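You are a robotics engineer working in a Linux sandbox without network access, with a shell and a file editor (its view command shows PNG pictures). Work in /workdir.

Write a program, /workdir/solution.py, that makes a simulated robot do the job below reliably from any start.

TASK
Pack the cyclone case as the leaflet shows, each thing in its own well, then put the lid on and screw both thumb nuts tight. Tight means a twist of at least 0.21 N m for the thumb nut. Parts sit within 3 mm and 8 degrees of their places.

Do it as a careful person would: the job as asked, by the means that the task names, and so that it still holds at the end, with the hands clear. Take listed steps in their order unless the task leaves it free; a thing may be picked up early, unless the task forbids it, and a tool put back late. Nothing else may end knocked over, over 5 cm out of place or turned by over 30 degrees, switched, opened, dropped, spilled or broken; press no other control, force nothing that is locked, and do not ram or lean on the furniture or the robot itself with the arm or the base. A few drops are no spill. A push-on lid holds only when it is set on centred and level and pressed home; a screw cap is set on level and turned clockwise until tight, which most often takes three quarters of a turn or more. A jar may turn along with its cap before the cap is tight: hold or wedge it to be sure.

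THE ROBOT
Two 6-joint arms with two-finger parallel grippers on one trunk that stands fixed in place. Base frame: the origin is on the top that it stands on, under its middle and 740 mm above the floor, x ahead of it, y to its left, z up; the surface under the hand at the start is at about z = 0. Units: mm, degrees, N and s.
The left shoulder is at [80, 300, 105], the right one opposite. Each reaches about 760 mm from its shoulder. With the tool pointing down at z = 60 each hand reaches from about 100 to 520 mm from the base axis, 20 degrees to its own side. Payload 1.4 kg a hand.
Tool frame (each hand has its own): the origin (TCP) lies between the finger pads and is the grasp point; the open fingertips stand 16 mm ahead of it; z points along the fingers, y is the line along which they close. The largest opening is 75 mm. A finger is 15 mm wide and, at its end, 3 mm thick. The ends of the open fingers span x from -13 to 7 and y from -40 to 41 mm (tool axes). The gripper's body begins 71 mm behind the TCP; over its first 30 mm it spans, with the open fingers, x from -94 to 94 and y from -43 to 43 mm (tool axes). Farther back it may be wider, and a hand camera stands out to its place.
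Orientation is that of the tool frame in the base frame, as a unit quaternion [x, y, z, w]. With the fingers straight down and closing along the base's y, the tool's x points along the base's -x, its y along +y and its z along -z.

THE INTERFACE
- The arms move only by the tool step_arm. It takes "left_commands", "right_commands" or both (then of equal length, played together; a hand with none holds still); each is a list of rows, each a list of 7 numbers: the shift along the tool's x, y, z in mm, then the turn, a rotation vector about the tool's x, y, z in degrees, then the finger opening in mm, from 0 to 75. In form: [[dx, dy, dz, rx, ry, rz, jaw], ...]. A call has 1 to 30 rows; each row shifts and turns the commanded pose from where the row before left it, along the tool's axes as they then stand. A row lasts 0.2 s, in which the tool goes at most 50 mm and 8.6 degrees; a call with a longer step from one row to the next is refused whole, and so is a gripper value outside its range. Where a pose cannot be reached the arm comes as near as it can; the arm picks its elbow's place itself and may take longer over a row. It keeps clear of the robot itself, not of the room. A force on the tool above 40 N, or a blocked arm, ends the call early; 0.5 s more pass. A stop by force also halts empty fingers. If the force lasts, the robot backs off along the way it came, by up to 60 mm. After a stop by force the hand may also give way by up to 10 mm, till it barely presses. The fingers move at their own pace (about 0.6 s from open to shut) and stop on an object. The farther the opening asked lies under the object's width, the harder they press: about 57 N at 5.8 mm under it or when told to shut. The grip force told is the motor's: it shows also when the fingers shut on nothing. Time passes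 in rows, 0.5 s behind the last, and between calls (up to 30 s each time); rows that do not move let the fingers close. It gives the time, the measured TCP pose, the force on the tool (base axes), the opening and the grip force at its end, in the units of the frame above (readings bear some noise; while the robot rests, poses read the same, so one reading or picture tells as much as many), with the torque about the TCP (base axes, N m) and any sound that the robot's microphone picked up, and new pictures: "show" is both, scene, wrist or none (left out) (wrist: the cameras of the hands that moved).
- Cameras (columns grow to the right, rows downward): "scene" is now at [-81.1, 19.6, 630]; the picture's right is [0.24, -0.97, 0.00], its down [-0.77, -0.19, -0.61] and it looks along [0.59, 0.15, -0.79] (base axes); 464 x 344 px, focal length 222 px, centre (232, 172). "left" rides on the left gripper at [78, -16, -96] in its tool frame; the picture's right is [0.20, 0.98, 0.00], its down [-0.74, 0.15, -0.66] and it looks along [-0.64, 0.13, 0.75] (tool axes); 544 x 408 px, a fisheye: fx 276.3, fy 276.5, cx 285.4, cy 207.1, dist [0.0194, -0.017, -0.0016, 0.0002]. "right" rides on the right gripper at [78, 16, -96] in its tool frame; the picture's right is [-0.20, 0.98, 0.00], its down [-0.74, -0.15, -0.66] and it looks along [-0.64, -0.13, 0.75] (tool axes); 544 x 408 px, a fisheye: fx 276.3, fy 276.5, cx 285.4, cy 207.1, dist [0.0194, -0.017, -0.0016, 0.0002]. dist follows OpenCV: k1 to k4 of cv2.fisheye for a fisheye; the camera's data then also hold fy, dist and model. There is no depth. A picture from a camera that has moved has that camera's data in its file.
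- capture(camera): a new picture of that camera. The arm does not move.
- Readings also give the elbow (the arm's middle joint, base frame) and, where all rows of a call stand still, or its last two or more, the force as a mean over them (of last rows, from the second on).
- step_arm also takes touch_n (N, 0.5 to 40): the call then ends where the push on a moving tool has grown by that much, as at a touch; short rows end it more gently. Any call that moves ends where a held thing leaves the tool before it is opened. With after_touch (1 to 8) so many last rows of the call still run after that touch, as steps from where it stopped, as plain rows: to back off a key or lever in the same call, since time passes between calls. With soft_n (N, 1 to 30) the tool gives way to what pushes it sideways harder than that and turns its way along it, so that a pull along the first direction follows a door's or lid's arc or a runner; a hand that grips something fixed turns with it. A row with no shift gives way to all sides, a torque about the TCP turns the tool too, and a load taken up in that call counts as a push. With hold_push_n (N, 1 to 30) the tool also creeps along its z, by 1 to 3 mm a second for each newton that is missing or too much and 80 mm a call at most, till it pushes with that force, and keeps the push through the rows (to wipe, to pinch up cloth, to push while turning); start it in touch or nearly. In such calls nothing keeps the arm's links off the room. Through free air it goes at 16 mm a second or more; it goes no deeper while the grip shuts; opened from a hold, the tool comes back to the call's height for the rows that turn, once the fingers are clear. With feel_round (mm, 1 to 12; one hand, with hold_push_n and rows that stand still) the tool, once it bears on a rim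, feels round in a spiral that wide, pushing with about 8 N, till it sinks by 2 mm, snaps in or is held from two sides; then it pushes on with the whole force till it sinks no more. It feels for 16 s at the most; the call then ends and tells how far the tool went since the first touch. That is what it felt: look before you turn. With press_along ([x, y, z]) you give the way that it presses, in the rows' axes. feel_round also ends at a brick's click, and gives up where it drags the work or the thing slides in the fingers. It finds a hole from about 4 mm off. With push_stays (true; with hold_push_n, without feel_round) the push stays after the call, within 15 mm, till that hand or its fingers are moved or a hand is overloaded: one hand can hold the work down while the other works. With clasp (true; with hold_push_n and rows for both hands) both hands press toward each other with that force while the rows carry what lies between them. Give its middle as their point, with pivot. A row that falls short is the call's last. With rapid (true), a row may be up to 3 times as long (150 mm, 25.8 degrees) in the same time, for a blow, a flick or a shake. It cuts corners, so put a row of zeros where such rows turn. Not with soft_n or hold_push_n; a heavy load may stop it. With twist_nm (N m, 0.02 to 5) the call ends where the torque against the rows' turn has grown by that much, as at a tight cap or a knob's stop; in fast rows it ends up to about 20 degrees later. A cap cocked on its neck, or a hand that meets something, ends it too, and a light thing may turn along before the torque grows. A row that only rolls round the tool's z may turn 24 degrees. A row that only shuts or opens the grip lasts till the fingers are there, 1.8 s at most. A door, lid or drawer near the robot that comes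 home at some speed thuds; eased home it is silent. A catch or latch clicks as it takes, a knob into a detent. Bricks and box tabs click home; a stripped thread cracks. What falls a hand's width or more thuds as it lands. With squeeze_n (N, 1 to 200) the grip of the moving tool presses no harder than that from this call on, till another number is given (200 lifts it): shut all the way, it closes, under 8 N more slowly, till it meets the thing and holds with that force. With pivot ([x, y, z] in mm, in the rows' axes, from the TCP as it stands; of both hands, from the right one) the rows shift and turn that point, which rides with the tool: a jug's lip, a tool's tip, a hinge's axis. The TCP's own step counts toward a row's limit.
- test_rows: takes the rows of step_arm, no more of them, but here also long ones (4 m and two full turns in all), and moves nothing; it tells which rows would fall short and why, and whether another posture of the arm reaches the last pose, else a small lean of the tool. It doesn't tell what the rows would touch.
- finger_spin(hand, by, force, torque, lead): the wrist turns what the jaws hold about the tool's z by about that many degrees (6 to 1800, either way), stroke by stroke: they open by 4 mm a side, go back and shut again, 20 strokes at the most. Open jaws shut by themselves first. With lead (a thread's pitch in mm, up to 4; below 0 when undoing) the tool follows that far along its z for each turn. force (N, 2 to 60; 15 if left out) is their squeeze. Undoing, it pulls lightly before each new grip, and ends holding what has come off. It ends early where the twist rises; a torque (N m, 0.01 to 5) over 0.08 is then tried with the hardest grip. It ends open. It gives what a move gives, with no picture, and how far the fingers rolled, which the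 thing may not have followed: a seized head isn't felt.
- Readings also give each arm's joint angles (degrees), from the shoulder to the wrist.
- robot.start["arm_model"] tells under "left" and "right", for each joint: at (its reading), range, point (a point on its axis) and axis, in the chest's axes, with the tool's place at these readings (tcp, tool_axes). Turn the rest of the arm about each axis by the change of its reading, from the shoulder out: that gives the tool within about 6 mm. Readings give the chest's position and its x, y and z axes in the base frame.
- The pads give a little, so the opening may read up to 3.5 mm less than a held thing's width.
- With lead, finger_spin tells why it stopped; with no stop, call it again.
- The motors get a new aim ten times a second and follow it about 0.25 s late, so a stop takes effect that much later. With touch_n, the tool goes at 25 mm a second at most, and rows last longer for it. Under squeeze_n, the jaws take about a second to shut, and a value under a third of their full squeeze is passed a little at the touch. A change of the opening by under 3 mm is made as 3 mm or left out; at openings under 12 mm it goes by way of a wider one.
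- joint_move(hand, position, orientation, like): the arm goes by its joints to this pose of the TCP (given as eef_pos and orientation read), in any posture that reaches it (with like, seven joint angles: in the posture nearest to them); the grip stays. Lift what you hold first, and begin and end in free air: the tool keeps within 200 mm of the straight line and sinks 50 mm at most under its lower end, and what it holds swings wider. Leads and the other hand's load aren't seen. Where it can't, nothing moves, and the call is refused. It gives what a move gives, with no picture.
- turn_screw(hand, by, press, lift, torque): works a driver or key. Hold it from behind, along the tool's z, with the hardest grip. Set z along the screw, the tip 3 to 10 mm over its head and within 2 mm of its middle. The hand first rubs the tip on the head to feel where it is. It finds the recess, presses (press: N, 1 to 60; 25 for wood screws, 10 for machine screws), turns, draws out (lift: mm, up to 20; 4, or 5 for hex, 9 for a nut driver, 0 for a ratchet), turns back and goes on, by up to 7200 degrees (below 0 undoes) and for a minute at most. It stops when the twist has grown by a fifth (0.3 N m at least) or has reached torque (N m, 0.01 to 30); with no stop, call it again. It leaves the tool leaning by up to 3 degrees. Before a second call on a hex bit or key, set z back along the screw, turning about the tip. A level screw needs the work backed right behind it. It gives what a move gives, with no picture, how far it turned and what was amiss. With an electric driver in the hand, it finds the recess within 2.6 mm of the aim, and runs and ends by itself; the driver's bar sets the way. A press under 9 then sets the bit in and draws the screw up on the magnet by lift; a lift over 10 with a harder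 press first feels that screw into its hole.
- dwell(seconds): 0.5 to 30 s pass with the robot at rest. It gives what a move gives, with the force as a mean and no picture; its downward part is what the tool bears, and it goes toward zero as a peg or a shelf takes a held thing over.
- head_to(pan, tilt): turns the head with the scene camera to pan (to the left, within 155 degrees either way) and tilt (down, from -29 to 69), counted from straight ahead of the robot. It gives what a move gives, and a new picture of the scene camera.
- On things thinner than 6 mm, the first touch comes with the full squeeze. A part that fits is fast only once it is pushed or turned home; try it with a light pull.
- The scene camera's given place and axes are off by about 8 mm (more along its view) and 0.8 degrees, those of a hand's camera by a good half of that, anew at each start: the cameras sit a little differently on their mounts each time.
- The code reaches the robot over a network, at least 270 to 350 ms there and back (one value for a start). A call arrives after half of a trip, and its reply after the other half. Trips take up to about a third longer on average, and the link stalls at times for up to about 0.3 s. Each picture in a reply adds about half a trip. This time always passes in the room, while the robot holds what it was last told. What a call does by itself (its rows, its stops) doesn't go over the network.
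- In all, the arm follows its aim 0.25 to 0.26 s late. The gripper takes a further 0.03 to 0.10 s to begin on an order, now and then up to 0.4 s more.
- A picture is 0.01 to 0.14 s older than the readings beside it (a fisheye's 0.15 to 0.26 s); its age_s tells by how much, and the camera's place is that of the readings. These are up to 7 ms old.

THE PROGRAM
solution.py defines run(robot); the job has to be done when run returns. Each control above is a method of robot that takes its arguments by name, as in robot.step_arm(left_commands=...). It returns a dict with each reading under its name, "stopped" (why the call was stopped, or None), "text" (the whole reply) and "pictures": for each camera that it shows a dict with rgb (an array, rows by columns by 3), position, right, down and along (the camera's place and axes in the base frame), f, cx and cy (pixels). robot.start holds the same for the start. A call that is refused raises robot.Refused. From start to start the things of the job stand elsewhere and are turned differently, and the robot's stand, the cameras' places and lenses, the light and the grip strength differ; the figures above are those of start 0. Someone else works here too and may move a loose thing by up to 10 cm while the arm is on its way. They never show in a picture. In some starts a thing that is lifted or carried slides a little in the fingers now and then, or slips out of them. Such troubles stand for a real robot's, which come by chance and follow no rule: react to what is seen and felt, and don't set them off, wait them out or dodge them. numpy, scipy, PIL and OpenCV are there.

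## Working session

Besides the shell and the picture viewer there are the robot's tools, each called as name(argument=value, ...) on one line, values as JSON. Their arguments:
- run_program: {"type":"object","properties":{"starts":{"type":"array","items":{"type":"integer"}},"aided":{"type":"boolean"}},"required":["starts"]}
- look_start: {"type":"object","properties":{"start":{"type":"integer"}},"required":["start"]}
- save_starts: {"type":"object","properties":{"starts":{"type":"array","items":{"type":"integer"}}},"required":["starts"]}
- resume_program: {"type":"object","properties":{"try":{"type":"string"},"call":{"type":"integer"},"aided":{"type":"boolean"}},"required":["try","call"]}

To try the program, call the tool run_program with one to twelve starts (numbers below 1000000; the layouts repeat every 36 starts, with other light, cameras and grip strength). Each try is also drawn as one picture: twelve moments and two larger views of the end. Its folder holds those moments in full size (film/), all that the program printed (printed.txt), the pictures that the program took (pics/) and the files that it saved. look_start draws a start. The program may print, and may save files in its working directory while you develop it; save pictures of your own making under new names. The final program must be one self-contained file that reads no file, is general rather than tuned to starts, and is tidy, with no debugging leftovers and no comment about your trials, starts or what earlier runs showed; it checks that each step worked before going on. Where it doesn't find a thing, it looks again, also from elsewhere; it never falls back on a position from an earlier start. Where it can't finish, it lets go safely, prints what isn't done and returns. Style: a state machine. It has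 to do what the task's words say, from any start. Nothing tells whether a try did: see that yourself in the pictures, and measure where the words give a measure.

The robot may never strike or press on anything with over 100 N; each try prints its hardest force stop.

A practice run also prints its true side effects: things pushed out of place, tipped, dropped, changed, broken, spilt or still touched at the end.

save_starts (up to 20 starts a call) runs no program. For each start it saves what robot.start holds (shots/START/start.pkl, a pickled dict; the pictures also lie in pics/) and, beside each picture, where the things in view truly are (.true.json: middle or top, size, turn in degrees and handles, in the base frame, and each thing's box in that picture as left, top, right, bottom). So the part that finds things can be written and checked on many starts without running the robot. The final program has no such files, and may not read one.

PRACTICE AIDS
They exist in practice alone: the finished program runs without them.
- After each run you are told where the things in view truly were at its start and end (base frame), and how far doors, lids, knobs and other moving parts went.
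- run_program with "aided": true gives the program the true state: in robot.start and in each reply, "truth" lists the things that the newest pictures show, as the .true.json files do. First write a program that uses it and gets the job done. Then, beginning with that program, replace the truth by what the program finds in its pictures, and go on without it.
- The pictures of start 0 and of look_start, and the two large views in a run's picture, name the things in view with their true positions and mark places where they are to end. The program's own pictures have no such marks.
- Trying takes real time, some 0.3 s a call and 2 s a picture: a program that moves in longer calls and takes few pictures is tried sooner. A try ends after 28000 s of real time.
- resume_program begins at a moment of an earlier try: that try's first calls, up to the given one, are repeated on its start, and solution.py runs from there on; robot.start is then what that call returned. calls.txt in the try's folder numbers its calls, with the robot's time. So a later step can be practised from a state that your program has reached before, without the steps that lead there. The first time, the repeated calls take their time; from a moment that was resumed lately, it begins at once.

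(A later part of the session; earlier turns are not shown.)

```bash
cd /workdir; cat src/a_geom.py src/b_model.py src/b_zkit.py
```

```text
"""Pack the cyclone case as its leaflet shows, put the lid on and tighten both thumb nuts.

Every thing is modelled by a few painted convex solids.  Each picture is compared with
these models, and one Kalman filter keeps the places of the things together with the
errors of the arms and cameras.  A state machine then picks, carries and fits one thing
after the other, and checks each step by sight and by feel.
Units: mm, degrees, N and s.
"""
import re
from collections import namedtuple

import cv2
import numpy as np
from scipy.ndimage import map_coordinates
from scipy.spatial import ConvexHull
from scipy.spatial.transform import Rotation

# ---------------------------------------------------------------- frames

X, Y, Z = np.eye(3)
HANDS = ("left", "right")


def turn(axis, angle):
    """Frame(s) turned about a coordinate axis (0, 1 or 2)."""
    a = np.radians(angle)
    i, j = (axis + 1) % 3, (axis + 2) % 3
    T = np.zeros(np.shape(a) + (4, 4))
    T[..., axis, axis] = T[..., 3, 3] = 1
    T[..., i, i] = T[..., j, j] = np.cos(a)
    T[..., j, i] = np.sin(a)
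    T[..., i, j] = -np.sin(a)
    return T


def shift(x=0.0, y=0.0, z=0.0):
    """Frame(s) shifted by x, y, z."""
    T = np.zeros(np.broadcast(x, y, z).shape + (4, 4)) + np.eye(4)
    T[..., 0, 3], T[..., 1, 3], T[..., 2, 3] = x, y, z
    return T


def inv(T):
    out = np.zeros_like(T)
    out[..., :3, :3] = np.swapaxes(T[..., :3, :3], -1, -2)
    out[..., :3, 3] = -np.einsum("...ji,...j->...i", T[..., :3, :3], T[..., :3, 3])
    out[..., 3, 3] = 1
    return out


def apply(T, points):
    """Points (n x 3) carried by the frame(s) T."""
    return points @ np.swapaxes(T[..., :3, :3], -1, -2) + T[..., None, :3, 3]


def twist(v):
    """Frame(s) from a rotation vector and a shift."""
    v = np.asarray(v, float)
    T = shift(v[..., 3], v[..., 4], v[..., 5])
    T[..., :3, :3] = Rotation.from_rotvec(v[..., :3], degrees=True).as_matrix()
    return T


def untwist(T):
    return np.concatenate([Rotation.from_matrix(T[..., :3, :3]).as_rotvec(degrees=True), T[..., :3, 3]], -1)


def norm(v):
    return np.linalg.norm(v, axis=-1)


def unit(v):
    return v / (norm(v)[..., None] + 1e-12)


def wrap(angle, period=360.0):
    return (angle + period / 2) % period - period / 2


def heading(v):
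    return np.degrees(np.arctan2(v[..., 1], v[..., 0]))


def between(a, b):
    return np.degrees(np.arccos(np.clip(np.sum(unit(a) * unit(b), -1), -1, 1)))


def place(T):
    return T[..., :3, 3]


# ---------------------------------------------------------------- arm kinematics
# Joints: yaw, shoulder, elbow, wrist pitch, wrist yaw, roll; all zero with the forearm level.

BASE = {"left": np.array([60.0, 300.0, 105.0]), "right": np.array([60.0, -300.0, 105.0])}
SHOULDER, UPPER, FORE, WRIST = 20.0, 264.0, (245.0, 60.0), 74.0
TOOL = turn(1, 90) @ shift(44.0, 0, 166.35)
LOW = np.array([-145.0, -60.0, -70.0, -88.0, -88.0, -118.0])
HIGH = np.array([145.0, 118.0, 85.0, 88.0, 88.0, 118.0])
DOWN = turn(1, 180)


def joints_of(reply, hand):
    q, s = reply[hand + "_joint angles"], 1 if hand == "right" else -1
    return np.array([s * q[0], q[1], q[3] - 90, q[4], s * (90 - q[5]), s * q[6]])


def tool_of(reply, hand):
    T = shift(*reply[hand + "_eef_pos"])
    T[:3, :3] = Rotation.from_quat(reply[hand + "_orientation"]).as_matrix()
    return T


def links(hand, q):
    """Frames of upper arm, forearm, wrist and tool."""
    upper = shift(*BASE[hand]) @ turn(2, q[..., 0]) @ shift(SHOULDER) @ turn(1, q[..., 1])
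    fore = upper @ shift(z=UPPER) @ turn(1, q[..., 2])
    wrist = fore @ shift(FORE[0], 0, FORE[1]) @ turn(1, q[..., 3])
    return upper, fore, wrist, wrist @ shift(WRIST) @ turn(2, q[..., 4]) @ turn(0, q[..., 5]) @ TOOL


def forward(hand, q):
    return links(hand, q)[3]


def inverse(hand, T):
    """Joint angles for the tool pose(s) T, elbow up; NaN where the arm is too short."""
    flange = shift(*-BASE[hand]) @ T @ inv(TOOL)
    yaw = heading(place(flange))
    flange = turn(2, -yaw) @ flange
    side = np.degrees(np.arcsin(np.clip(flange[..., 1, 0], -1, 1)))
    pitch = np.degrees(np.arctan2(-flange[..., 2, 0], flange[..., 0, 0]))
    rest = turn(2, -side) @ turn(1, -pitch) @ flange
    roll = np.degrees(np.arctan2(rest[..., 2, 1], rest[..., 1, 1]))
    out = flange[..., 0, 3] - WRIST * np.cos(np.radians(pitch)) - SHOULDER
    up = flange[..., 2, 3] + WRIST * np.sin(np.radians(pitch))
    fore = np.hypot(*FORE)
    cos = (out ** 2 + up ** 2 - UPPER ** 2 - fore ** 2) / (2 * UPPER * fore)
    bend = np.arccos(np.where(abs(cos) <= 1, cos, np.nan))
    shoulder = np.degrees(np.arctan2(out, up) - np.arctan2(fore * np.sin(bend), UPPER + fore * np.cos(bend)))
    elbow = np.degrees(bend - np.arctan2(*FORE))
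    return np.stack([yaw, shoulder, elbow, pitch - shoulder - elbow, side, roll], -1)


def slack(q):
    """Degrees left to the nearest joint limit."""
    return np.nan_to_num(np.minimum(q - LOW, HIGH - q), nan=-99.0).min(-1)


# ---------------------------------------------------------------- shapes

PAINT = {name: i for i, name in enumerate(COLOURS)}
TABLE, UNKNOWN = PAINT["table"], len(PAINT)


class Solid:
    """The convex hull of some points; paints maps a face's direction to another paint."""

    def __init__(self, points, paint, paints=(), bulky=True):
        self.points, self.bulky = np.asarray(points, float), bulky
        hull = ConvexHull(self.points)
        planes, face = np.unique(hull.equations.round(4) + 0.0, axis=0, return_inverse=True)
        self.normal, self.offset = planes[:, :3], planes[:, 3]
        self.paint = np.full(len(planes), PAINT.get(paint, UNKNOWN))
        for direction, other in paints:
            self.paint[self.normal @ direction > 0.95] = PAINT[other]
        edges = np.array([[*np.delete(corners, k), face[i], face[j]]
                          for i, corners in enumerate(hull.simplices)
                          for k, j in enumerate(hull.neighbors[i]) if face[i] < face[j]])
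        self.ends, self.sides = self.points[edges[:, :2]], edges[:, 2:]
        self.sharp = between(*self.normal[self.sides.T]) > 40
        self.triangles, self.face = self.points[hull.simplices], face
        self.middle = (self.points.min(0) + self.points.max(0)) / 2
        self.radius = norm(self.points - self.middle).max()

    def hit(self, origin, rays):
        """Distance along each ray (inf for a miss) and the face that it meets."""
        slope = rays @ self.normal.T
        slope[slope == 0] = 1e-9
        t = -(self.normal @ origin + self.offset) / slope
        enter = np.where(slope < 0, t, -np.inf)
        face, near = enter.argmax(1), enter.max(1)
        return np.where((near > 0) & (near <= np.where(slope > 0, t, np.inf).min(1)), near, np.inf), face

    def distance(self, points):
        """A lower bound of the points' distance from the solid; below zero inside."""
        return (points @ self.normal.T + self.offset).max(-1)


def block(x, y, z, paint, paints=(), bulky=True):
    return Solid([(a, b, c) for a in x for b in y for c in z], paint, paints, bulky)


def lathe(profile, paint, at=np.eye(4), top=None, sides=24, bulky=True):
    """A solid turned about z from (height, radius) pairs."""
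    a = (np.arange(sides) + 0.5) * 2 * np.pi / sides
    grow = 2 / (1 + np.cos(np.pi / sides))
    points = np.array([(grow * r * np.cos(t), grow * r * np.sin(t), z) for z, r in profile for t in a])
    return Solid(apply(at, points), paint, [(at[:3, 2], top)] if top else [], bulky)


def rounded(x, y, z, radius, paint):
    """A block whose edges along y are rounded."""
    a = np.radians(np.arange(0, 91, 22.5))
    return Solid([(cx + sx * radius * (np.cos(t) - 1), b, cz + sz * radius * (np.sin(t) - 1))
                  for sx, cx in zip((-1, 1), x) for sz, cz in zip((-1, 1), z) for b in y for t in a], paint)


def pm(half, middle=0.0):
    return middle - half, middle + half


def rays_near(middle, radius, origin, rays):
    """Indices of the rays that pass through a sphere."""
    to = middle - origin
    gap = to @ to - radius ** 2
    return np.flatnonzero(rays @ to > np.sqrt(gap)) if gap > 0 else np.arange(len(rays))


class Shape:
    """Solids in one frame, with samples of their painted surface."""

    def __init__(self, *solids):
        self.solids = solids
        corners = np.vstack([s.points for s in solids])
        self.low, self.high = corners.min(0), corners.max(0)
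        self.middle = (self.low + self.high) / 2
        self.radius = norm(corners - self.middle).max()
        self.box = np.stack(np.meshgrid(*zip(self.low, self.high)), -1).reshape(-1, 3)
        self.skins = {}

    def skin(self, count):
        """About so many surface samples: points, normals, paints and the area of each."""
        if count not in self.skins:
            triangles = np.vstack([s.triangles for s in self.solids])
            normal = np.vstack([s.normal[s.face] for s in self.solids])
            paint = np.concatenate([s.paint[s.face] for s in self.solids])
            area = norm(np.cross(triangles[:, 1] - triangles[:, 0], triangles[:, 2] - triangles[:, 0])) / 2
            i = np.arange(count) + 0.5
            k = np.searchsorted(np.cumsum(area), i * area.sum() / count)
            u, v = np.sqrt(i * 0.7548777 % 1), i * 0.5698403 % 1
            points = np.einsum("nk,nkj->nj", np.c_[1 - u, u * v, u * (1 - v)], triangles[k])
            bare = np.min([s.distance(points + 0.03 * normal[k]) for s in self.solids], 0) > 0
            self.skins[count] = points[bare], normal[k][bare], paint[k][bare], area.sum() / count
        return self.skins[count]

    def hit(self, origin, rays):
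        depth, paint = np.full(len(rays), np.inf), np.full(len(rays), UNKNOWN)
        for solid in self.solids:
            i = rays_near(solid.middle, solid.radius, origin, rays)
            if len(i):
                t, face = solid.hit(origin, rays[i])
                nearer = t < depth[i]
                depth[i[nearer]], paint[i[nearer]] = t[nearer], solid.paint[face[nearer]]
        return depth, paint

    def distance(self, points):
        return np.min([s.distance(points) for s in self.solids if s.bulky], 0)

    def outline(self, eye, spacing):
        """Points and directions on the edges that may show from the eye, spaced by an angle."""
        ends = []
        for s in self.solids:
            front = (s.normal @ eye + s.offset > 0)[s.sides]
            shown = (front[:, 0] != front[:, 1]) | (s.sharp & front[:, 0])
            ends.append(s.ends[shown & (s.paint[s.sides[:, 0]] != UNKNOWN)])
        a, b = np.vstack(ends).transpose(1, 0, 2)
        run = np.r_[0, np.cumsum(np.radians(between(a - eye, b - eye)))]
        at = np.arange(spacing / 2, run[-1], spacing)
        k = np.searchsorted(run, at) - 1
        return a[k] + (b - a)[k] * ((at - run[k]) / np.diff(run)[k])[:, None], unit(b - a)[k]


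# ---------------------------------------------------------------- the kit and the robot
# A thing's frame lies under its middle, x along its length, its front toward -y.

def kit(p):
    S = {}
    top = p["foam"]
    dec = (top, top + 0.05)
    rounds = [(p["bx"] + i * p["bp"], p["y0"], p["rb"]) for i in range(4)] + [(p["tx"], p["y0"], p["rt"]), (p["fx"], p["y0"], p["rf"])] \
        + [(p["cx"] + i * p["cp"], p["y3"], p["rc"]) for i in range(3)] + [(p["dx"], p["y3"], p["rd"])]
    rects = [(p["rx"], p["y1"], p["ra"], p["rw"]), (p["lx"], p["y1"], p["la"], p["lw"]), (p["s1"], p["y2"], p["sa"], p["sw"]),
             (p["s2"], p["y2"], p["sa"], p["sw"]), (p["mx"], p["y3"], p["ma"], p["mw"])]
    S["case"] = Shape(
        block(pm(140), pm(100), (0, p["tray"]), "orange"),
        block(pm(p["foamx"]), pm(p["foamy"]), (p["tray"], top), "foam"),
        *[lathe([(z, r) for z in dec], "well", shift(x, y), bulky=False) for x, y, r in rounds],
        *[block(pm(a, x), pm(b, y), dec, "well", bulky=False) for x, y, a, b in rects],
        *[lathe([(top, p["studr"]), (102, p["studr"])], "steel", shift(s * p["stud"], p["study"]), sides=12) for s in (-1, 1)])
    h = p["lid"]
    S["lid"] = Shape(
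        block(pm(140), pm(100), (0, h), "orange"),
        block(pm(p["hx"]), pm(p["hy"], p["hc"]), (p["hz"], p["htop"]), "black"),
        *[block(pm(p["hy"], s * (p["hx"] - p["hy"])), pm(p["hy"], p["hc"]), (h, p["hz"]), "black") for s in (-1, 1)],
        block(pm(p["labx"]), (p["laby0"], p["laby1"]), (h, h + 0.05), "white", bulky=False),
        *[lathe([(h, p["hole"]), (h + 0.05, p["hole"])], "black", shift(s * p["holex"], p["holey"]), sides=12, bulky=False) for s in (-1, 1)])
    lean = shift(0, p["leafy"]) @ turn(0, -p["lean"])
    S["leaflet"] = Shape(Solid(apply(lean, block(pm(210), (0, 2), (0, p["leafh"]), "print").points), "print"))
    S["battery"] = Shape(lathe([(0, p["batr"]), (p["bat1"], p["batr"])], "navy"),
                         lathe([(p["bat1"], p["batr"]), (p["bat2"], p["batr"])], "yellow", top="steel"))
    S["tube"] = Shape(lathe([(0, p["tubr"]), (p["tub1"], p["tubr"])], "teal"),
                      lathe([(p["tub1"], p["tubr"]), (p["tub2"], p["tubr"])], "white"),
                      lathe([(p["tub2"], p["tubc"]), (p["tub3"], p["tubc"])], "teal"))
    S["flask"] = Shape(lathe([(0, p["flr"]), (p["fl1"], p["flr"])], "black"),
                       lathe([(p["fl1"], p["flr"]), (p["fl2"], p["flr"])], "white"),
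                       lathe([(p["fl2"], p["flr"]), (p["fl3"], p["flr"]), (p["fl4"], p["fln"])], "brown"),
                       lathe([(p["fl4"], p["flc"]), (p["fl5"], p["flc"])], "white"))
    S["candle"] = Shape(lathe([(0, p["canr"]), (p["canh"], p["canr"])], "wax"))
    S["bandage"] = Shape(lathe([(0, p["banr"]), (p["ban1"], p["banr"])], "pink"),
                         lathe([(p["ban1"], p["banr"]), (p["ban2"], p["banr"])], "white"),
                         lathe([(p["ban2"], p["banr"]), (p["ban3"], p["banr"])], "pink"))
    S["nut"] = Shape(lathe([(0, p["nutr"]), (p["nuth"], p["nutr"])], "black"))
    S["radio"] = Shape(rounded(pm(p["radx"]), pm(p["rady"]), (0, p["radz"]), p["radr"], "green"),
                       block(pm(p["antx"]), pm(p["antr"], p["anty"]), (p["radz"], p["radz"] + 2), "steel", bulky=False),
                       block((p["dial0"], p["dial1"]), (-p["rady"] - 0.05, -p["rady"]), (p["dial2"], p["dial3"]), "wax", bulky=False))
    axis = shift(z=14.5) @ turn(1, 90)
    S["torch"] = Shape(lathe([(p["to0"], p["tor0"]), (p["to1"], p["tor0"])], "black", axis),
                       lathe([(p["to1"], p["tor1"]), (p["to2"], p["tor1"])], "yellow", axis),
                       lathe([(p["to2"], p["tor1"]), (p["to3"], p["tor2"]), (p["to4"], p["tor2"])], "black", axis, top="steel"))
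    S["tin"] = Shape(rounded(pm(p["tinx"]), pm(p["tiny"]), (0, p["tinz"]), p["tinr"], "gold"),
                     block(pm(p["tlx"]), pm(p["tiny"] + 0.05), pm(p["tlz"], 30), "red", bulky=False))
    S["matchbox"] = Shape(block(pm(p["matx"]), pm(p["maty"]), (0, p["matz"]), "blue", [(X, "brown"), (-X, "brown")]))
    return S


PARAMS = dict(foam=38.68, tray=30.84, foamx=135.46, foamy=95.33, stud=121.84, study=0.11, studr=4.57, bx=-112.06, bp=44.09, y0=71.10, y1=21.03, y2=-25.00, y3=-71.03, rb=17.23, tx=63.24, rt=12.76, fx=107.32, rf=14.76, cx=-107.13, cp=47.12, rc=15.71, dx=102.27, rd=18.71, rx=-57.99, ra=48.85, rw=14.75, lx=56.25, la=50.88, lw=15.79, s1=-55.98, s2=56.24, sa=51.84, sw=12.77, mx=43.21, ma=19.28, mw=8.77, lid=53.95, hx=44.46, hy=6.49, hc=0.25, hz=74.69, htop=85.00, labx=84.72, laby0=-73.63, laby1=-39.30, hole=5.17, holex=121.92, holey=0.16, leafy=-97.09, lean=28.20, leafh=300.08, batr=16.60, bat1=39.99, bat2=57.35, tubr=11.93, tub1=19.99, tub2=51.07, tubc=11.92, tub3=64.50, flr=13.85, fl1=12.85, fl2=34.64, fl3=41.82, fl4=49.44, fln=8.32, flc=8.43, fl5=63.38, canr=14.94, canh=55.35, banr=17.99, ban1=14.50, ban2=36.77, ban3=51.00, nutr=15.70, nuth=17.32, radx=47.14, rady=12.80, radz=60.83, radr=1.22, antx=38.19, antr=1.09, anty=5.54, dial0=6.12, dial1=42.77, dial2=35.73, dial3=52.60, to0=-49.69, to1=-36.15, to2=17.83, to3=26.54, to4=49.59, tor0=14.56, tor1=12.40, tor2=14.51, tinx=50.55, tiny=12.04, tinz=58.53, tinr=11.01, tlx=42.97, tlz=22.46, matx=18.39, maty=7.95, matz=52.77, fx0=7.77, fx1=-4.61, fz0=13.83, fz1=14.57, ft0=2.80, fk=6.99, fkz=-11.53, fs=24.42, fsz=-53.41, fxb=-66.07, fzb=-68.60, fti=4.00)


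def finger(p, s):
    """A finger in the tool frame, shut; s is the side of y on which it stands."""
    def back(z):
        return p["fx1"] + (p["fxb"] - p["fx1"]) * (z - p["fz1"]) / (p["fzb"] - p["fz1"])
    f = p["fx0"]
    tip = [(f, 0, p["fz0"]), (f, p["ft0"], p["fz0"]), (p["fx1"], 0, p["fz1"]), (p["fx1"], p["ft0"], p["fz1"])]
    kink = [(f, 0, p["fkz"]), (f, p["fk"], p["fkz"]), (back(p["fkz"]), 0, p["fkz"]), (back(p["fkz"]), p["ft0"] + 1, p["fkz"])]
    root = [(f, 0, p["fsz"]), (f, p["fs"], p["fsz"]), (back(p["fsz"]), 0, p["fsz"]), (back(p["fsz"]), 12, p["fsz"])]
    flip = np.array([1, s, 1])
    return Shape(Solid((tip + kink) * flip, "finger"), Solid((kink + root) * flip, "finger"),
                 block((-85, 10), (-2 * s, 29 * s), (-75, p["fsz"] + 2), None))


SHAPES = kit(PARAMS)
FINGERS = [finger(PARAMS, s) for s in (-1, 1)]
MOUNT = {"left": np.array([[0.2028, -0.7385, -0.6431, 78.2], [0.9792, 0.153, 0.1332, -15.8], [0, -0.6567, 0.7541, -96.1], [0, 0, 0, 1]]),
         "right": np.array([[-0.2028, -0.7385, -0.6431, 78.2], [0.9792, -0.153, -0.1332, 15.8], [0, -0.6567, 0.7541, -96.1], [0, 0, 0, 1]])}
GRIPPER = Shape(block((-98, 12), pm(56), (-105, -58), None), lathe([(-215, 42), (-100, 42)], None, shift(-44), sides=8))
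STALK = {hand: Shape(Solid(np.vstack([apply(MOUNT[hand], block(pm(17), pm(17), (-32, -1), None).points),
                                      block((-20, -10), pm(9), (-135, -110), None).points]), None)) for hand in HANDS}
UPPER_ARM = Shape(block(pm(48), pm(50), (-45, UPPER + 48), None))
FOREARM = Shape(Solid([(x, y, z) for x, zs in ((-48, (-48, 85)), (60, (-10, 100)), (290, (15, 105))) for y in pm(50) for z in zs], None))
WRIST_BLOCK = Shape(block((-42, 112), pm(48), (-40, 82), None))
FOOT = Shape(block(pm(42), pm(105), (0, 12), None), lathe([(0, 52), (130, 60)], None, sides=8))
POLE = Shape(lathe([(0, 55), (45, 55)], None, sides=12), lathe([(0, 28), (560, 28)], None, sides=8))


BULK = {"leaflet": Shape(Solid([(x, y, z) for x in pm(212) for y, z in ((-98, 0), (38, 267), (48, 267), (110, 0))], None))}
# period: the turn after which a thing looks the same (0 if round); holds: x, z and width of the places to grip.
Kind = namedtuple("Kind", "count period telltale holds")
KINDS = {
    "case": Kind(1, 360, "foam", ()),
    "lid": Kind(1, 360, "orange", [(0, 79, 13), (-15, 79, 13), (15, 79, 13)]),
    "battery": Kind(4, 0, "navy", [(0, 49, 33)]),
    "flask": Kind(1, 0, "brown", [(0, 59, 17)]),
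    "tube": Kind(1, 0, "teal", [(0, 53, 24)]),
    "torch": Kind(1, 360, "yellow", [(0, 19, 25), (-15, 19, 25)]),
    "radio": Kind(1, 360, "green", [(0, 49, 28), (-20, 49, 28), (20, 49, 28)]),
    "tin": Kind(2, 180, "gold", [(0, 49, 24), (-20, 49, 24), (20, 49, 24)]),
    "candle": Kind(3, 0, "wax", [(0, 47, 30)]),
    "bandage": Kind(1, 0, "pink", [(0, 45, 36)]),
    "matchbox": Kind(1, 180, "blue", [(0, 45, 16)]),
    "nut": Kind(2, 0, "black", [(0, 13, 31)]),
}
FOAM, FLOOR = 39.0, 4.0
STEPS = [[("battery", x, 71.0, FLOOR) for x in (-112.0, -68.0, -24.0, 20.0)],
         [("flask", 107.3, 71.0, FLOOR), ("tube", 63.2, 71.0, FLOOR)],
         [("torch", 56.2, 21.0, 24.0), ("radio", -58.0, 21.0, FLOOR)],
         [("tin", x, -25.0, FLOOR) for x in (-56.0, 56.2)],
         [("candle", x, -71.0, FLOOR) for x in (-107.1, -60.0, -12.9)],
         [("bandage", 102.3, -71.0, FLOOR), ("matchbox", 43.2, -71.0, FLOOR)]]
```

```bash
cd /workdir; cat src/c_vision.py
```

```text
# ---------------------------------------------------------------- pictures

STRIDE = 3
RANDOM = np.random.default_rng(0)


def climb(score, dims, rounds=6, count=100):
    """The best of a brood of vectors that starts as standard normal draws, and its score."""
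    brood = np.vstack([np.zeros(dims), RANDOM.normal(size=(3 * count, dims))])
    for _ in range(rounds):
        scores = score(brood)
        elite = brood[np.argsort(-scores)[:count // 8]]
        a, b, c = elite[RANDOM.integers(len(elite), size=(3, count))]
        brood = np.vstack([elite, a + 0.6 * (b - c) + RANDOM.normal(0, 0.02, a.shape)])
    return brood[0], scores.max()


class Lens:
    """A camera's projection and the colour that the table has in it."""

    def __init__(self, picture):
        self.height, self.width = picture["rgb"].shape[:2]
        self.focal = np.array([picture["f"], picture.get("fy", picture["f"])])
        self.centre = np.array([picture["cx"], picture["cy"]])
        self.angles = np.linspace(0, 1.55, 800)
        self.radii = np.tan(self.angles)
        if "dist" in picture:
            self.radii = self.angles * np.polyval([*picture["dist"][::-1], 1], self.angles ** 2)
        cells = np.stack(np.meshgrid(np.arange(1, self.width + 1, STRIDE), np.arange(1, self.height + 1, STRIDE)), -1)
        self.rows, self.columns = cells.shape[:2]
        self.cells = cells.reshape(-1, 2)
        self.grid = self.rays(self.cells)
        self.white = None

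    def pixels(self, points):
        out = np.hypot(points[..., 0], points[..., 1]) + 1e-9
        scale = np.interp(np.arctan2(out, points[..., 2]), self.angles, self.radii) / out
        return points[..., :2] * scale[..., None] * self.focal + self.centre

    def rays(self, pixels):
        flat = (pixels - self.centre) / self.focal
        angle = np.interp(norm(flat), self.radii, self.angles)[..., None]
        return np.concatenate([unit(flat) * np.sin(angle), np.cos(angle)], -1)

    def inside(self, pixels, margin=0):
        u, v = pixels[..., 0], pixels[..., 1]
        return ((u >= margin) & (u <= self.width - 1 - margin) & (v >= margin) & (v <= self.height - 1 - margin)
                & ((u - self.centre[0]) ** 2 + (v - self.centre[1]) ** 2 < (292 - margin) ** 2))

    def index(self, pixels):
        """Flat pixel and cell numbers."""
        u = np.clip(pixels[..., 0] + 0.5, 0, self.width - 1).astype(int)
        v = np.clip(pixels[..., 1] + 0.5, 0, self.height - 1).astype(int)
        return v * self.width + u, v // STRIDE * self.columns + u // STRIDE

    def balance(self, rgb):
        """Takes the table's colour from the commonest light, greenish shade of a picture."""
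        rgb = rgb[::2, ::2].reshape(-1, 3) + 1.0
        tint = np.log(rgb[:, [0, 2]] / rgb[:, [1]])
        green = (tint[:, 0] < -0.02) & (tint[:, 0] > -0.6) & (abs(tint[:, 1] + 0.08) < 0.25) & (rgb[:, 1] > 60)
        if green.mean() > 0.05:
            near = norm(tint - np.median(tint[green], 0)) < 0.06
            self.white = np.median(rgb[green & near], 0) if (green & near).any() else self.white


class View:
    """One picture, with the log-likelihood of every paint at each of its pixels."""

    def __init__(self, lens, picture):
        self.lens = lens
        self.rgb = cv2.GaussianBlur(np.float32(picture["rgb"]), (0, 0), 0.7)
        if lens.white is None:
            lens.balance(self.rgb)
        white = np.float32(TABLE_RGB if lens.white is None else lens.white)
        colour = np.log(self.rgb.reshape(-1, 3) / white + np.float32(0.08)).T
        terms = np.vstack([colour, colour[[0, 1, 2, 0, 0, 1]] * colour[[0, 1, 2, 1, 2, 2]]])
        self.like = np.zeros((UNKNOWN + 1, colour.shape[1]), np.float32)
        for row, (mean, triangle, stray) in zip(self.like, COLOURS.values()):
            mean, root = np.array(mean), np.zeros((3, 3))
            root[np.tril_indices(3)] = triangle
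            k = np.linalg.inv(root @ root.T)
            weights = np.float32([*(k @ mean), *(-np.diag(k) / 2), -k[0, 1], -k[0, 2], -k[1, 2]])
            level = (np.log(np.linalg.det(k)) - mean @ k @ mean) / 2 - 2
            np.maximum(weights @ terms + np.float32(level), np.float32(np.log(stray)), out=row)

    def gain(self, paint, other, pixel):
        """How much better one paint explains the pixels than another."""
        return np.clip(self.like[paint, pixel] - self.like[other, pixel], -4, 4)

    def match(self, shape, poses, behind):
        """Summed gain and visible area (px) of a shape at poses in the camera frame."""
        points, normals, paints, area = shape.skin(int(60 + shape.radius ** 2 / 15))
        points = apply(poses, points)
        far = norm(points)
        facing = -np.sum(points * (normals @ np.swapaxes(poses[..., :3, :3], -1, -2)), -1)
        pixels = self.lens.pixels(points)
        pixel, cell = self.lens.index(pixels)
        depth, paint = behind
        shown = (facing > 0) & self.lens.inside(pixels) & (far < depth[cell] + 3)
        weight = shown * facing / far ** 3 * area * self.lens.focal.prod()
        return np.sum(weight * self.gain(paints, paint[cell], pixel), -1), weight.sum(-1)

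    def find_edges(self, pixels, normals, paints, reach):
        """Offsets along the normals to the steps between two paints; NaN where there is none."""
        steps = np.arange(-reach - 2, reach + 2.1, 0.5)
        lines = np.float32(pixels[:, None] + normals[:, None] * steps[:, None])
        aside = np.float32(normals[:, None, ::-1] * (1, -1))
        profile = sum(cv2.remap(self.rgb, lines + k * aside, None, cv2.INTER_LINEAR) for k in (-1, 0, 1)) / 3
        slope = norm(profile[:, 4:] - profile[:, :-4]) / 2
        side = np.clip(self.gain(paints[:, :1], paints[:, 1:], self.lens.index(lines)[0]), -2, 2)
        contrast = side[:, :-8] - side[:, 8:]
        left, peak, right = slope[:, 1:-3], slope[:, 2:-2], slope[:, 3:-1]
        merit = np.log(peak + 1e-3) + 0.5 * contrast - (steps[4:-4] / reach) ** 2
        merit[(peak < left) | (peak <= right) | (peak < 2.5) | (contrast < 0.7)] = -np.inf
        best = np.arange(len(merit)), merit.argmax(1)
        fine = (right - left)[best] / np.maximum((2 * peak - left - right)[best], 1e-6) / 4
        return np.where(np.isfinite(merit[best]), steps[4:-4][best[1]] + fine, np.nan)


def cast(parts, camera, rays):
    """Depth and paint that each (shape, pose) shows along camera rays; the table comes last."""
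    depth = np.full((len(parts) + 1, len(rays)), np.inf, np.float32)
    paint = np.full(depth.shape, TABLE, np.uint8)
    for k, (shape, pose) in enumerate(parts):
        T = inv(pose) @ camera
        i = rays_near(apply(inv(T), shape.middle[None])[0], shape.radius, np.zeros(3), rays)
        if len(i):
            depth[k, i], paint[k, i] = shape.hit(place(T), rays[i] @ T[:3, :3].T)
    depth[-1] = (camera[2, 3] + 5) / np.maximum(-rays @ camera[2, :3], 1e-3)
    return depth, paint


def front(layers, without=None):
    """Depth and paint of the nearest layer."""
    depth, paint = layers if without is None else (np.delete(a, without, 0) for a in layers)
    nearest = depth.argmin(0), np.arange(depth.shape[1])
    return depth[nearest], paint[nearest]


# ---------------------------------------------------------------- the filter
# Six unknowns belong to each frame: a rotation vector and a shift, or an arm's joint errors.

EYE = np.eye(4)
JOINT_ERROR = np.full(6, 2.0)
SAG = np.array([0.4, 0.4, 0.4, 1.3, 1.3, 1.3])
MOUNT_ERROR = np.array([0.5, 0.5, 0.5, 3.5, 3.5, 3.5])
HEAD_ERROR = np.array([0.8, 0.8, 0.8, 6.0, 6.0, 10.0])
FLAT = np.array([0.05, 0.05, 8.0, 7.0, 7.0, 0.1])
GRIPPED = np.array([3.0, 8.0, 4.0, 4.0, 1.0, 5.0])
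FIXED = np.full(6, 0.01)


def adjoint(T):
    """Maps a twist in the frame T to spin (radians) and shift at the origin of the base frame."""
    spin = np.radians(T[:3, :3])
    return np.block([[spin, np.zeros((3, 3))], [np.cross(place(T), spin.T).T, T[:3, :3]]])


class Filter:
    def __init__(self):
        self.x, self.cov = np.zeros(0), np.zeros((0, 0))

    def new_slot(self):
        self.x, self.cov = np.pad(self.x, (0, 6)), np.pad(self.cov, (0, 6))
        return slice(len(self.x) - 6, len(self.x))

    def fade(self, slot, keep, sigma):
        """Keeps a share of what is known about a slot and makes up the rest with noise."""
        self.x[slot] *= keep
        self.cov[slot] *= keep
        self.cov[:, slot] *= keep
        self.blur(slot, np.sqrt(1 - keep ** 2) * sigma)

    def blur(self, slot, sigma):
        self.cov[slot, slot] += np.diag(np.square(sigma))

    def measure(self, rows, misses, sigma):
        """Takes in that rows @ (change of the unknowns) should come to the misses."""
        gain = np.linalg.solve(rows @ self.cov @ rows.T + np.diag(np.square(sigma)), rows @ self.cov).T
        self.x += gain @ misses
        self.cov -= gain @ rows @ self.cov


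class Frame:
    """The pose parent @ anchor @ (twist of the unknowns) @ offset."""

    def __init__(self, state, parent, anchor, sigma):
        self.state, self.slot = state, state.new_slot()
        self.parent, self.anchor, self.offset = parent, anchor, EYE
        state.blur(self.slot, sigma)

    def pivot(self):
        return (self.parent.pose() if self.parent else EYE) @ self.anchor @ twist(self.state.x[self.slot])

    def pose(self):
        return self.pivot() @ self.offset

    def screws(self):
        """How the frame moves with each unknown of the filter."""
        screws = self.parent.screws() if self.parent else np.zeros((6, len(self.state.x)))
        screws[:, self.slot] = adjoint(self.pivot())
        return screws

    def put(self, parent, pivot, pose, sigma):
        """Starts anew at a pose, loose about the pivot's axes."""
        self.parent, self.offset = parent, inv(pivot) @ pose
        self.anchor = inv(parent.pose()) @ pivot if parent else pivot
        self.state.fade(self.slot, 0.0, sigma)

    def hand_over(self, parent, pivot):
        """Rides with another parent from now on, and keeps what is known of its pose."""
        change = np.eye(len(self.state.x))
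        change[self.slot] = np.linalg.solve(adjoint(pivot), self.screws() - (parent.screws() if parent else 0))
        cov = change @ self.state.cov @ change.T
        self.put(parent, pivot, self.pose(), FIXED)
        self.state.cov = cov


class Joints(Frame):
    """An arm's flange, from its joint readings and their errors."""

    def __init__(self, state, hand):
        super().__init__(state, None, EYE, JOINT_ERROR)
        self.hand, self.read = hand, np.zeros(6)

    def angles(self):
        return self.read + self.state.x[self.slot]

    def pose(self):
        return forward(self.hand, self.angles())

    def screws(self):
        screws = np.zeros((6, len(self.state.x)))
        poses = forward(self.hand, self.angles() + np.vstack([np.zeros(6), np.eye(6) * 0.01]))
        screws[:, self.slot] = adjoint(poses[0]) @ untwist(inv(poses[0]) @ poses[1:]).T / 0.01
        return screws


class Body(Frame):
    """A thing that has been seen; it is loose, held, packed, or lost from sight."""

    def __init__(self, state, kind):
        super().__init__(state, None, EYE, FLAT)
        self.kind, self.shape = kind, SHAPES[kind]
        self.status, self.evidence = "lost", 0.0

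    def middle(self):
        return apply(self.pose(), self.shape.middle[None])[0]

    def lay(self, pose):
        self.put(None, shift(*apply(pose, self.shape.middle[None])[0]), pose, FLAT)
        self.status = "loose"


class Finger:
    def __init__(self, tool, side):
        self.tool, self.side, self.width = tool, side, 75.0
        self.shape, self.status, self.screws = FINGERS[side > 0], "finger", tool.screws

    def pose(self):
        return self.tool.pose() @ shift(y=self.side * self.width / 2)


# ---------------------------------------------------------------- the scene

class World:
    """What is known of the things, arms and cameras; it learns from readings and pictures."""

    def __init__(self, start):
        self.state, self.bodies = Filter(), []
        self.joints = {hand: Joints(self.state, hand) for hand in HANDS}
        self.tool = {hand: Frame(self.state, self.joints[hand], EYE, SAG) for hand in HANDS}
        self.camera = {hand: Frame(self.state, self.tool[hand], MOUNT[hand], MOUNT_ERROR) for hand in HANDS}
        self.camera["scene"] = Frame(self.state, None, EYE, HEAD_ERROR)
        self.fingers = {hand: [Finger(self.tool[hand], side) for side in (-1, 1)] for hand in HANDS}
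        self.lens = {name: Lens(picture) for name, picture in start["pictures"].items()}
        self.read(start)

    def read(self, reply):
        for hand in HANDS:
            angles = inverse(hand, tool_of(reply, hand))
            if not norm(angles - joints_of(reply, hand)) < 3:
                angles = joints_of(reply, hand)
            self.state.fade(self.tool[hand].slot, np.exp(-norm(angles - self.joints[hand].read) / 40), SAG)
            self.joints[hand].read = angles
            for finger in self.fingers[hand]:
                finger.width = reply[hand + "_width"]

    def present(self, *kinds):
        return [b for b in self.bodies if b.status != "lost" and (not kinds or b.kind in kinds)]

    def add(self, kind, pose):
        """Lays a thing of this kind at a pose: the nearest lost one, or a new one."""
        lost = [b for b in self.bodies if b.kind == kind and b.status == "lost"]
        body = min(lost, key=lambda b: norm(place(b.pose()) - place(pose))) if lost else Body(self.state, kind)
        if not lost:
            self.bodies.append(body)
        body.lay(pose)
        return body

    def arm_parts(self, hand):
        upper, fore, wrist, _ = links(hand, self.joints[hand].angles())
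        tool = self.tool[hand].pose()
        return [(UPPER_ARM, upper), (FOREARM, fore), (WRIST_BLOCK, wrist), (GRIPPER, tool), (STALK[hand], tool)]

    def scenery(self, name):
        """The bodies to compare with a camera's picture, and all parts that it may show, those first."""
        bodies = self.present() + self.fingers.get(name, [])
        parts = [(b.shape, b.pose()) for b in bodies] + [(POLE, EYE)]
        for hand in HANDS:
            parts += [(FOOT, shift(*BASE[hand][:2]))] + self.arm_parts(hand)[:4 if hand == name else 5]
            parts += [(f.shape, f.pose()) for f in self.fingers[hand] if hand != name]
        return bodies, parts

    def render(self, name):
        bodies, parts = self.scenery(name)
        return bodies, cast(parts, self.camera[name].pose(), self.lens[name].grid)

    def observe(self, name, picture, kinds=()):
        """Learns from a picture; looks in it for new things of the given kinds."""
        view, camera = View(self.lens[name], picture), self.camera[name]
        if name == "scene":
            camera.anchor = shift(*picture["position"])
            camera.anchor[:3, :3] = np.array([picture["right"], picture["down"], picture["along"]]).T
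        pull = self.align(name, view)
        self.review(name, view, pull)
        if kinds:
            self.detect(name, view, kinds)
        self.refine(name, view, np.pad(pull, (0, len(self.state.x) - len(pull))))
        return view

    def align(self, name, view):
        """Shifts the camera till the things' paints fall on their colours; gives the change."""
        lens, camera, pull = view.lens, self.camera[name], np.zeros(len(self.state.x))
        for _ in range(3):
            bodies, layers = self.render(name)
            depth, paint = front(layers)
            still = [k for k, b in enumerate(bodies) if b.status in ("loose", "packed")]
            owner = layers[0].argmin(0)
            shown = np.isin(owner, still) & lens.inside(lens.cells)
            if shown.sum() < 30:
                break
            pose = camera.pose()
            shares = np.bincount(owner[shown], minlength=len(bodies))
            screws = sum(bodies[k].screws() * shares[k] / shown.sum() for k in still if shares[k]) - camera.screws()
            screws = np.linalg.solve(adjoint(pose), screws)
            root = np.linalg.cholesky(screws @ self.state.cov @ screws.T + 1e-6 * np.eye(6)) * 1.3
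            points = lens.grid[shown] * depth[shown, None]
            flow = (lens.pixels(apply(twist(root.T * 0.01), points)) - lens.cells[shown]) / 0.01
            spread = np.sqrt(np.mean(np.sum(flow ** 2, (0, 2))))
            if spread < 1.5:
                break
            flat = paint.reshape(lens.rows, lens.columns)
            band = cv2.morphologyEx(flat, cv2.MORPH_GRADIENT, np.ones((3, 3)), iterations=int(2 + spread / 2)).ravel()
            chosen = RANDOM.permutation(np.flatnonzero(band[shown]))[:700]
            cells, paints, flow = lens.cells[shown][chosen], paint[shown][chosen], flow[:, chosen]
            clear = (owner == len(layers[0]) - 1) | np.isin(owner, still)

            def score(z):
                pixels = cells + np.tensordot(z, flow, 1)
                pixel, cell = lens.index(pixels)
                return np.sum(view.gain(paints, TABLE, pixel) * clear[cell] * lens.inside(pixels), 1) / 8 - np.sum(z * z, 1)

            z = climb(score, 6, 9, int(np.clip(12 * spread, 80, 300)))[0]
            change = self.state.cov @ screws.T @ np.linalg.solve(root.T, z) * 1.3 ** 2
            self.state.x += change
            pull += change
            if np.abs(np.tensordot(z, flow, 1)).max() < 12:
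                break
        return pull

    @staticmethod
    def search(view, camera, shape, pivot, offset, sigma, behind):
        """The pose near pivot @ offset at which a shape explains most, with that gain and area."""
        free = np.flatnonzero(sigma > 0.5)

        def poses(z):
            v = np.zeros(z.shape[:-1] + (6,))
            v[..., free] = z * sigma[free]
            return pivot @ twist(v) @ offset

        pose = poses(climb(lambda z: view.match(shape, inv(camera) @ poses(z), behind)[0], len(free), 5, 64)[0])
        return (pose, *view.match(shape, inv(camera) @ pose, behind))

    def review(self, name, view, pull):
        """Follows things that have shifted, and drops those that are not there."""
        bodies, layers = self.render(name)
        camera = self.camera[name].pose()
        for k, body in enumerate(bodies):
            if body.status not in ("loose", "held") or body.kind == "leaflet" or not np.isfinite(layers[0][k]).any():
                continue
            behind = front(layers, k)
            gain, area = view.match(body.shape, inv(camera) @ body.pose(), behind)
            whole = np.isfinite(layers[0][k]).sum() * STRIDE ** 2
            if area < max(150, 0.3 * whole):
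                continue
            if gain < 2.8 * area:
                sigma = GRIPPED if body.status == "held" else FLAT
                pivot = body.pivot() if body.status == "held" else shift(*body.middle())
                pose, best, shown = self.search(view, camera, body.shape, pivot, inv(pivot) @ body.pose(), sigma, behind)
                if best > gain + 0.6 * area and best > 1.2 * shown:
                    body.put(body.parent, pivot, pose, sigma)
                    pull[body.slot], gain, area = 0, best, shown
            body.evidence = min(body.evidence, 3000) + gain
            if gain < -0.5 * area:
                body.status, body.evidence = "lost", 0.0

    def seeds(self, name, view, kind, behind, level):
        """Spots at a height where a kind's telltale paint shows and nothing known explains it."""
        lens, camera = view.lens, self.camera[name].pose()
        rays = lens.grid @ camera[:3, :3].T
        far = (camera[2, 3] - level) / np.maximum(-rays[:, 2], 1e-3)
        pixel, paint = lens.index(lens.cells)[0], PAINT[KINDS[kind].telltale]
        odd = (view.gain(paint, behind[1], pixel) > 2) & (view.like[paint, pixel] > 1) & lens.inside(lens.cells)
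        odd &= (far > 0) & (far < np.minimum(behind[0] + 30, 900))
        spots = (place(camera) + rays[odd] * far[odd, None])[:, :2]
        area = (far[odd] * STRIDE / lens.focal[0]) ** 2
        size = SHAPES[kind].radius
        edges = np.arange(0, 901, 10), np.arange(-700, 701, 10)
        heap = cv2.GaussianBlur(np.histogram2d(*spots.T, edges, weights=area)[0], (0, 0), size / 25)
        peaks = np.argwhere((heap == cv2.dilate(heap, np.ones((5, 5)))) & (heap > 4))
        return [(10 * i + 5, 10 * j - 695) for i, j in sorted(peaks, key=lambda p: -heap[tuple(p)])[:KINDS[kind].count + 3]]

    def detect(self, name, view, kinds):
        """Adds the things that explain the most of what is still unexplained, best first."""
        camera = self.camera[name].pose()
        behind = front(self.render(name)[1])
        found = []
        for kind in kinds:
            shape, rest = SHAPES[kind], shift(*-SHAPES[kind].middle)
            sigma = np.array([0, 0, 0 if KINDS[kind].period == 0 else 100, *[6 + shape.radius / 8] * 2, 0])
            for x, y in self.seeds(name, view, kind, behind, shape.middle[2]):
                pose, gain, area = self.search(view, camera, shape, shift(x, y, shape.middle[2]), rest, sigma, behind)
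                if KINDS[kind].period and gain > 0:
                    pivot = pose @ inv(rest)
                    pose, gain, area = max((self.search(view, camera, shape, pivot @ turn(2, a), rest, FLAT / 2, behind)
                                            for a in range(0, KINDS[kind].period, 180)), key=lambda r: r[1])
                found.append((gain, kind, pose))
        open_view = np.full(len(behind[0]), np.inf), behind[1]
        for _, kind, pose in sorted(found, key=lambda f: -f[0]):
            shape = SHAPES[kind]
            gain, area = view.match(shape, inv(camera) @ pose, behind)
            middle = apply(inv(camera) @ pose, shape.middle[None])[0]
            whole = max(view.match(shape, inv(camera) @ pose, open_view)[1], 1)
            if (gain > 2.0 * area and area > max(120, 0.5 * whole) and view.lens.inside(view.lens.pixels(middle), 5)
                    and len(self.present(kind)) < KINDS[kind].count + 2):
                self.add(kind, pose).evidence = gain
                depth, paint = cast([(shape, pose)], camera, view.lens.grid)
                behind = front((np.array([depth[0], behind[0]]), np.array([paint[0], behind[1]])))

    def marks(self, name, view, reach):
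        """For each body, points of its visible edges and where the picture has them."""
        lens, camera = view.lens, self.camera[name].pose()
        bodies, parts = self.scenery(name)
        owner, local, points, ahead = [], [], [], []
        for k, (shape, pose) in enumerate(parts[:len(bodies)]):
            T = inv(camera) @ pose
            p, along = shape.outline(place(inv(T)), 6 / lens.focal[0])
            owner, local = owner + [np.full(len(p), k)], local + [p]
            points, ahead = points + [apply(T, p)], ahead + [apply(T, p + 0.1 * along)]
        if not owner:
            return []
        owner, local, points, ahead = (np.concatenate(a) for a in (owner, local, points, ahead))
        pixels = lens.pixels(points)
        normals = unit(lens.pixels(ahead) - pixels)[:, ::-1] * (1, -1)
        i = np.flatnonzero(lens.inside(pixels, reach + 4))
        probes = pixels[i, None] + normals[i, None] * np.array([-2.5, -1, 0, 1, 2.5])[:, None]
        depth, paint = (a.reshape(-1, 5) for a in front(cast(parts, camera, lens.rays(probes).reshape(-1, 3))))
        clean = ((depth[:, 2] > norm(points[i]) - 0.5) & (paint[:, 1] != paint[:, 3])
                 & (paint[:, 0] == paint[:, 1]) & (paint[:, 3] == paint[:, 4]))
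        i, paint = i[clean], paint[clean]
        if not len(i):
            return []
        found = pixels[i] + normals[i] * view.find_edges(pixels[i], normals[i], paint[:, [1, 3]], reach)[:, None]
        return [(body, local[i][own], normals[i][own], found[own])
                for k, body in enumerate(bodies) for own in [owner[i] == k] if own.any()]

    def refine(self, name, view, pull):
        """Fits all edges by an iterated Kalman update, from a state that was pulled off its prior."""
        state, lens, camera = self.state, view.lens, self.camera[name]
        prior, system = state.x - pull, np.eye(len(pull))
        for reach in (6, 3, 2):
            marks = self.marks(name, view, reach)
            for _ in range(2):
                info, push = np.zeros(system.shape), np.zeros(len(prior))
                into, moves = inv(camera.pose()), camera.screws()
                for body, local, normals, found in marks:
                    good = np.isfinite(found[:, 0])
                    points = apply(body.pose(), local[good])
                    pixels = lens.pixels(apply(into, points + np.vstack([np.zeros(3), 0.01 * np.eye(3)])[:, None]))
                    miss = np.sum((found[good] - pixels[0]) * normals[good], 1)
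                    slope = np.sum((pixels[1:] - pixels[0]) * normals[good], 2).T / 0.01
                    wrench = np.hstack([np.cross(points, slope), slope])
                    weight = 1 / (1 + (miss / (0.3 * reach)) ** 2) / (0.5 ** 2 * max(1, good.sum() / 40))
                    screws = body.screws() - moves
                    info += screws.T @ (wrench.T * weight @ wrench) @ screws
                    push += screws.T @ (wrench.T @ (weight * miss))
                    body.support = np.sum(abs(miss) < 1.2), len(good)
                system = np.eye(len(prior)) + state.cov @ info
                state.x = prior + np.linalg.solve(system, state.cov @ (push + info @ (state.x - prior)))
        cov = np.linalg.solve(system, state.cov)
        state.cov = (cov + cov.T) / 2
```

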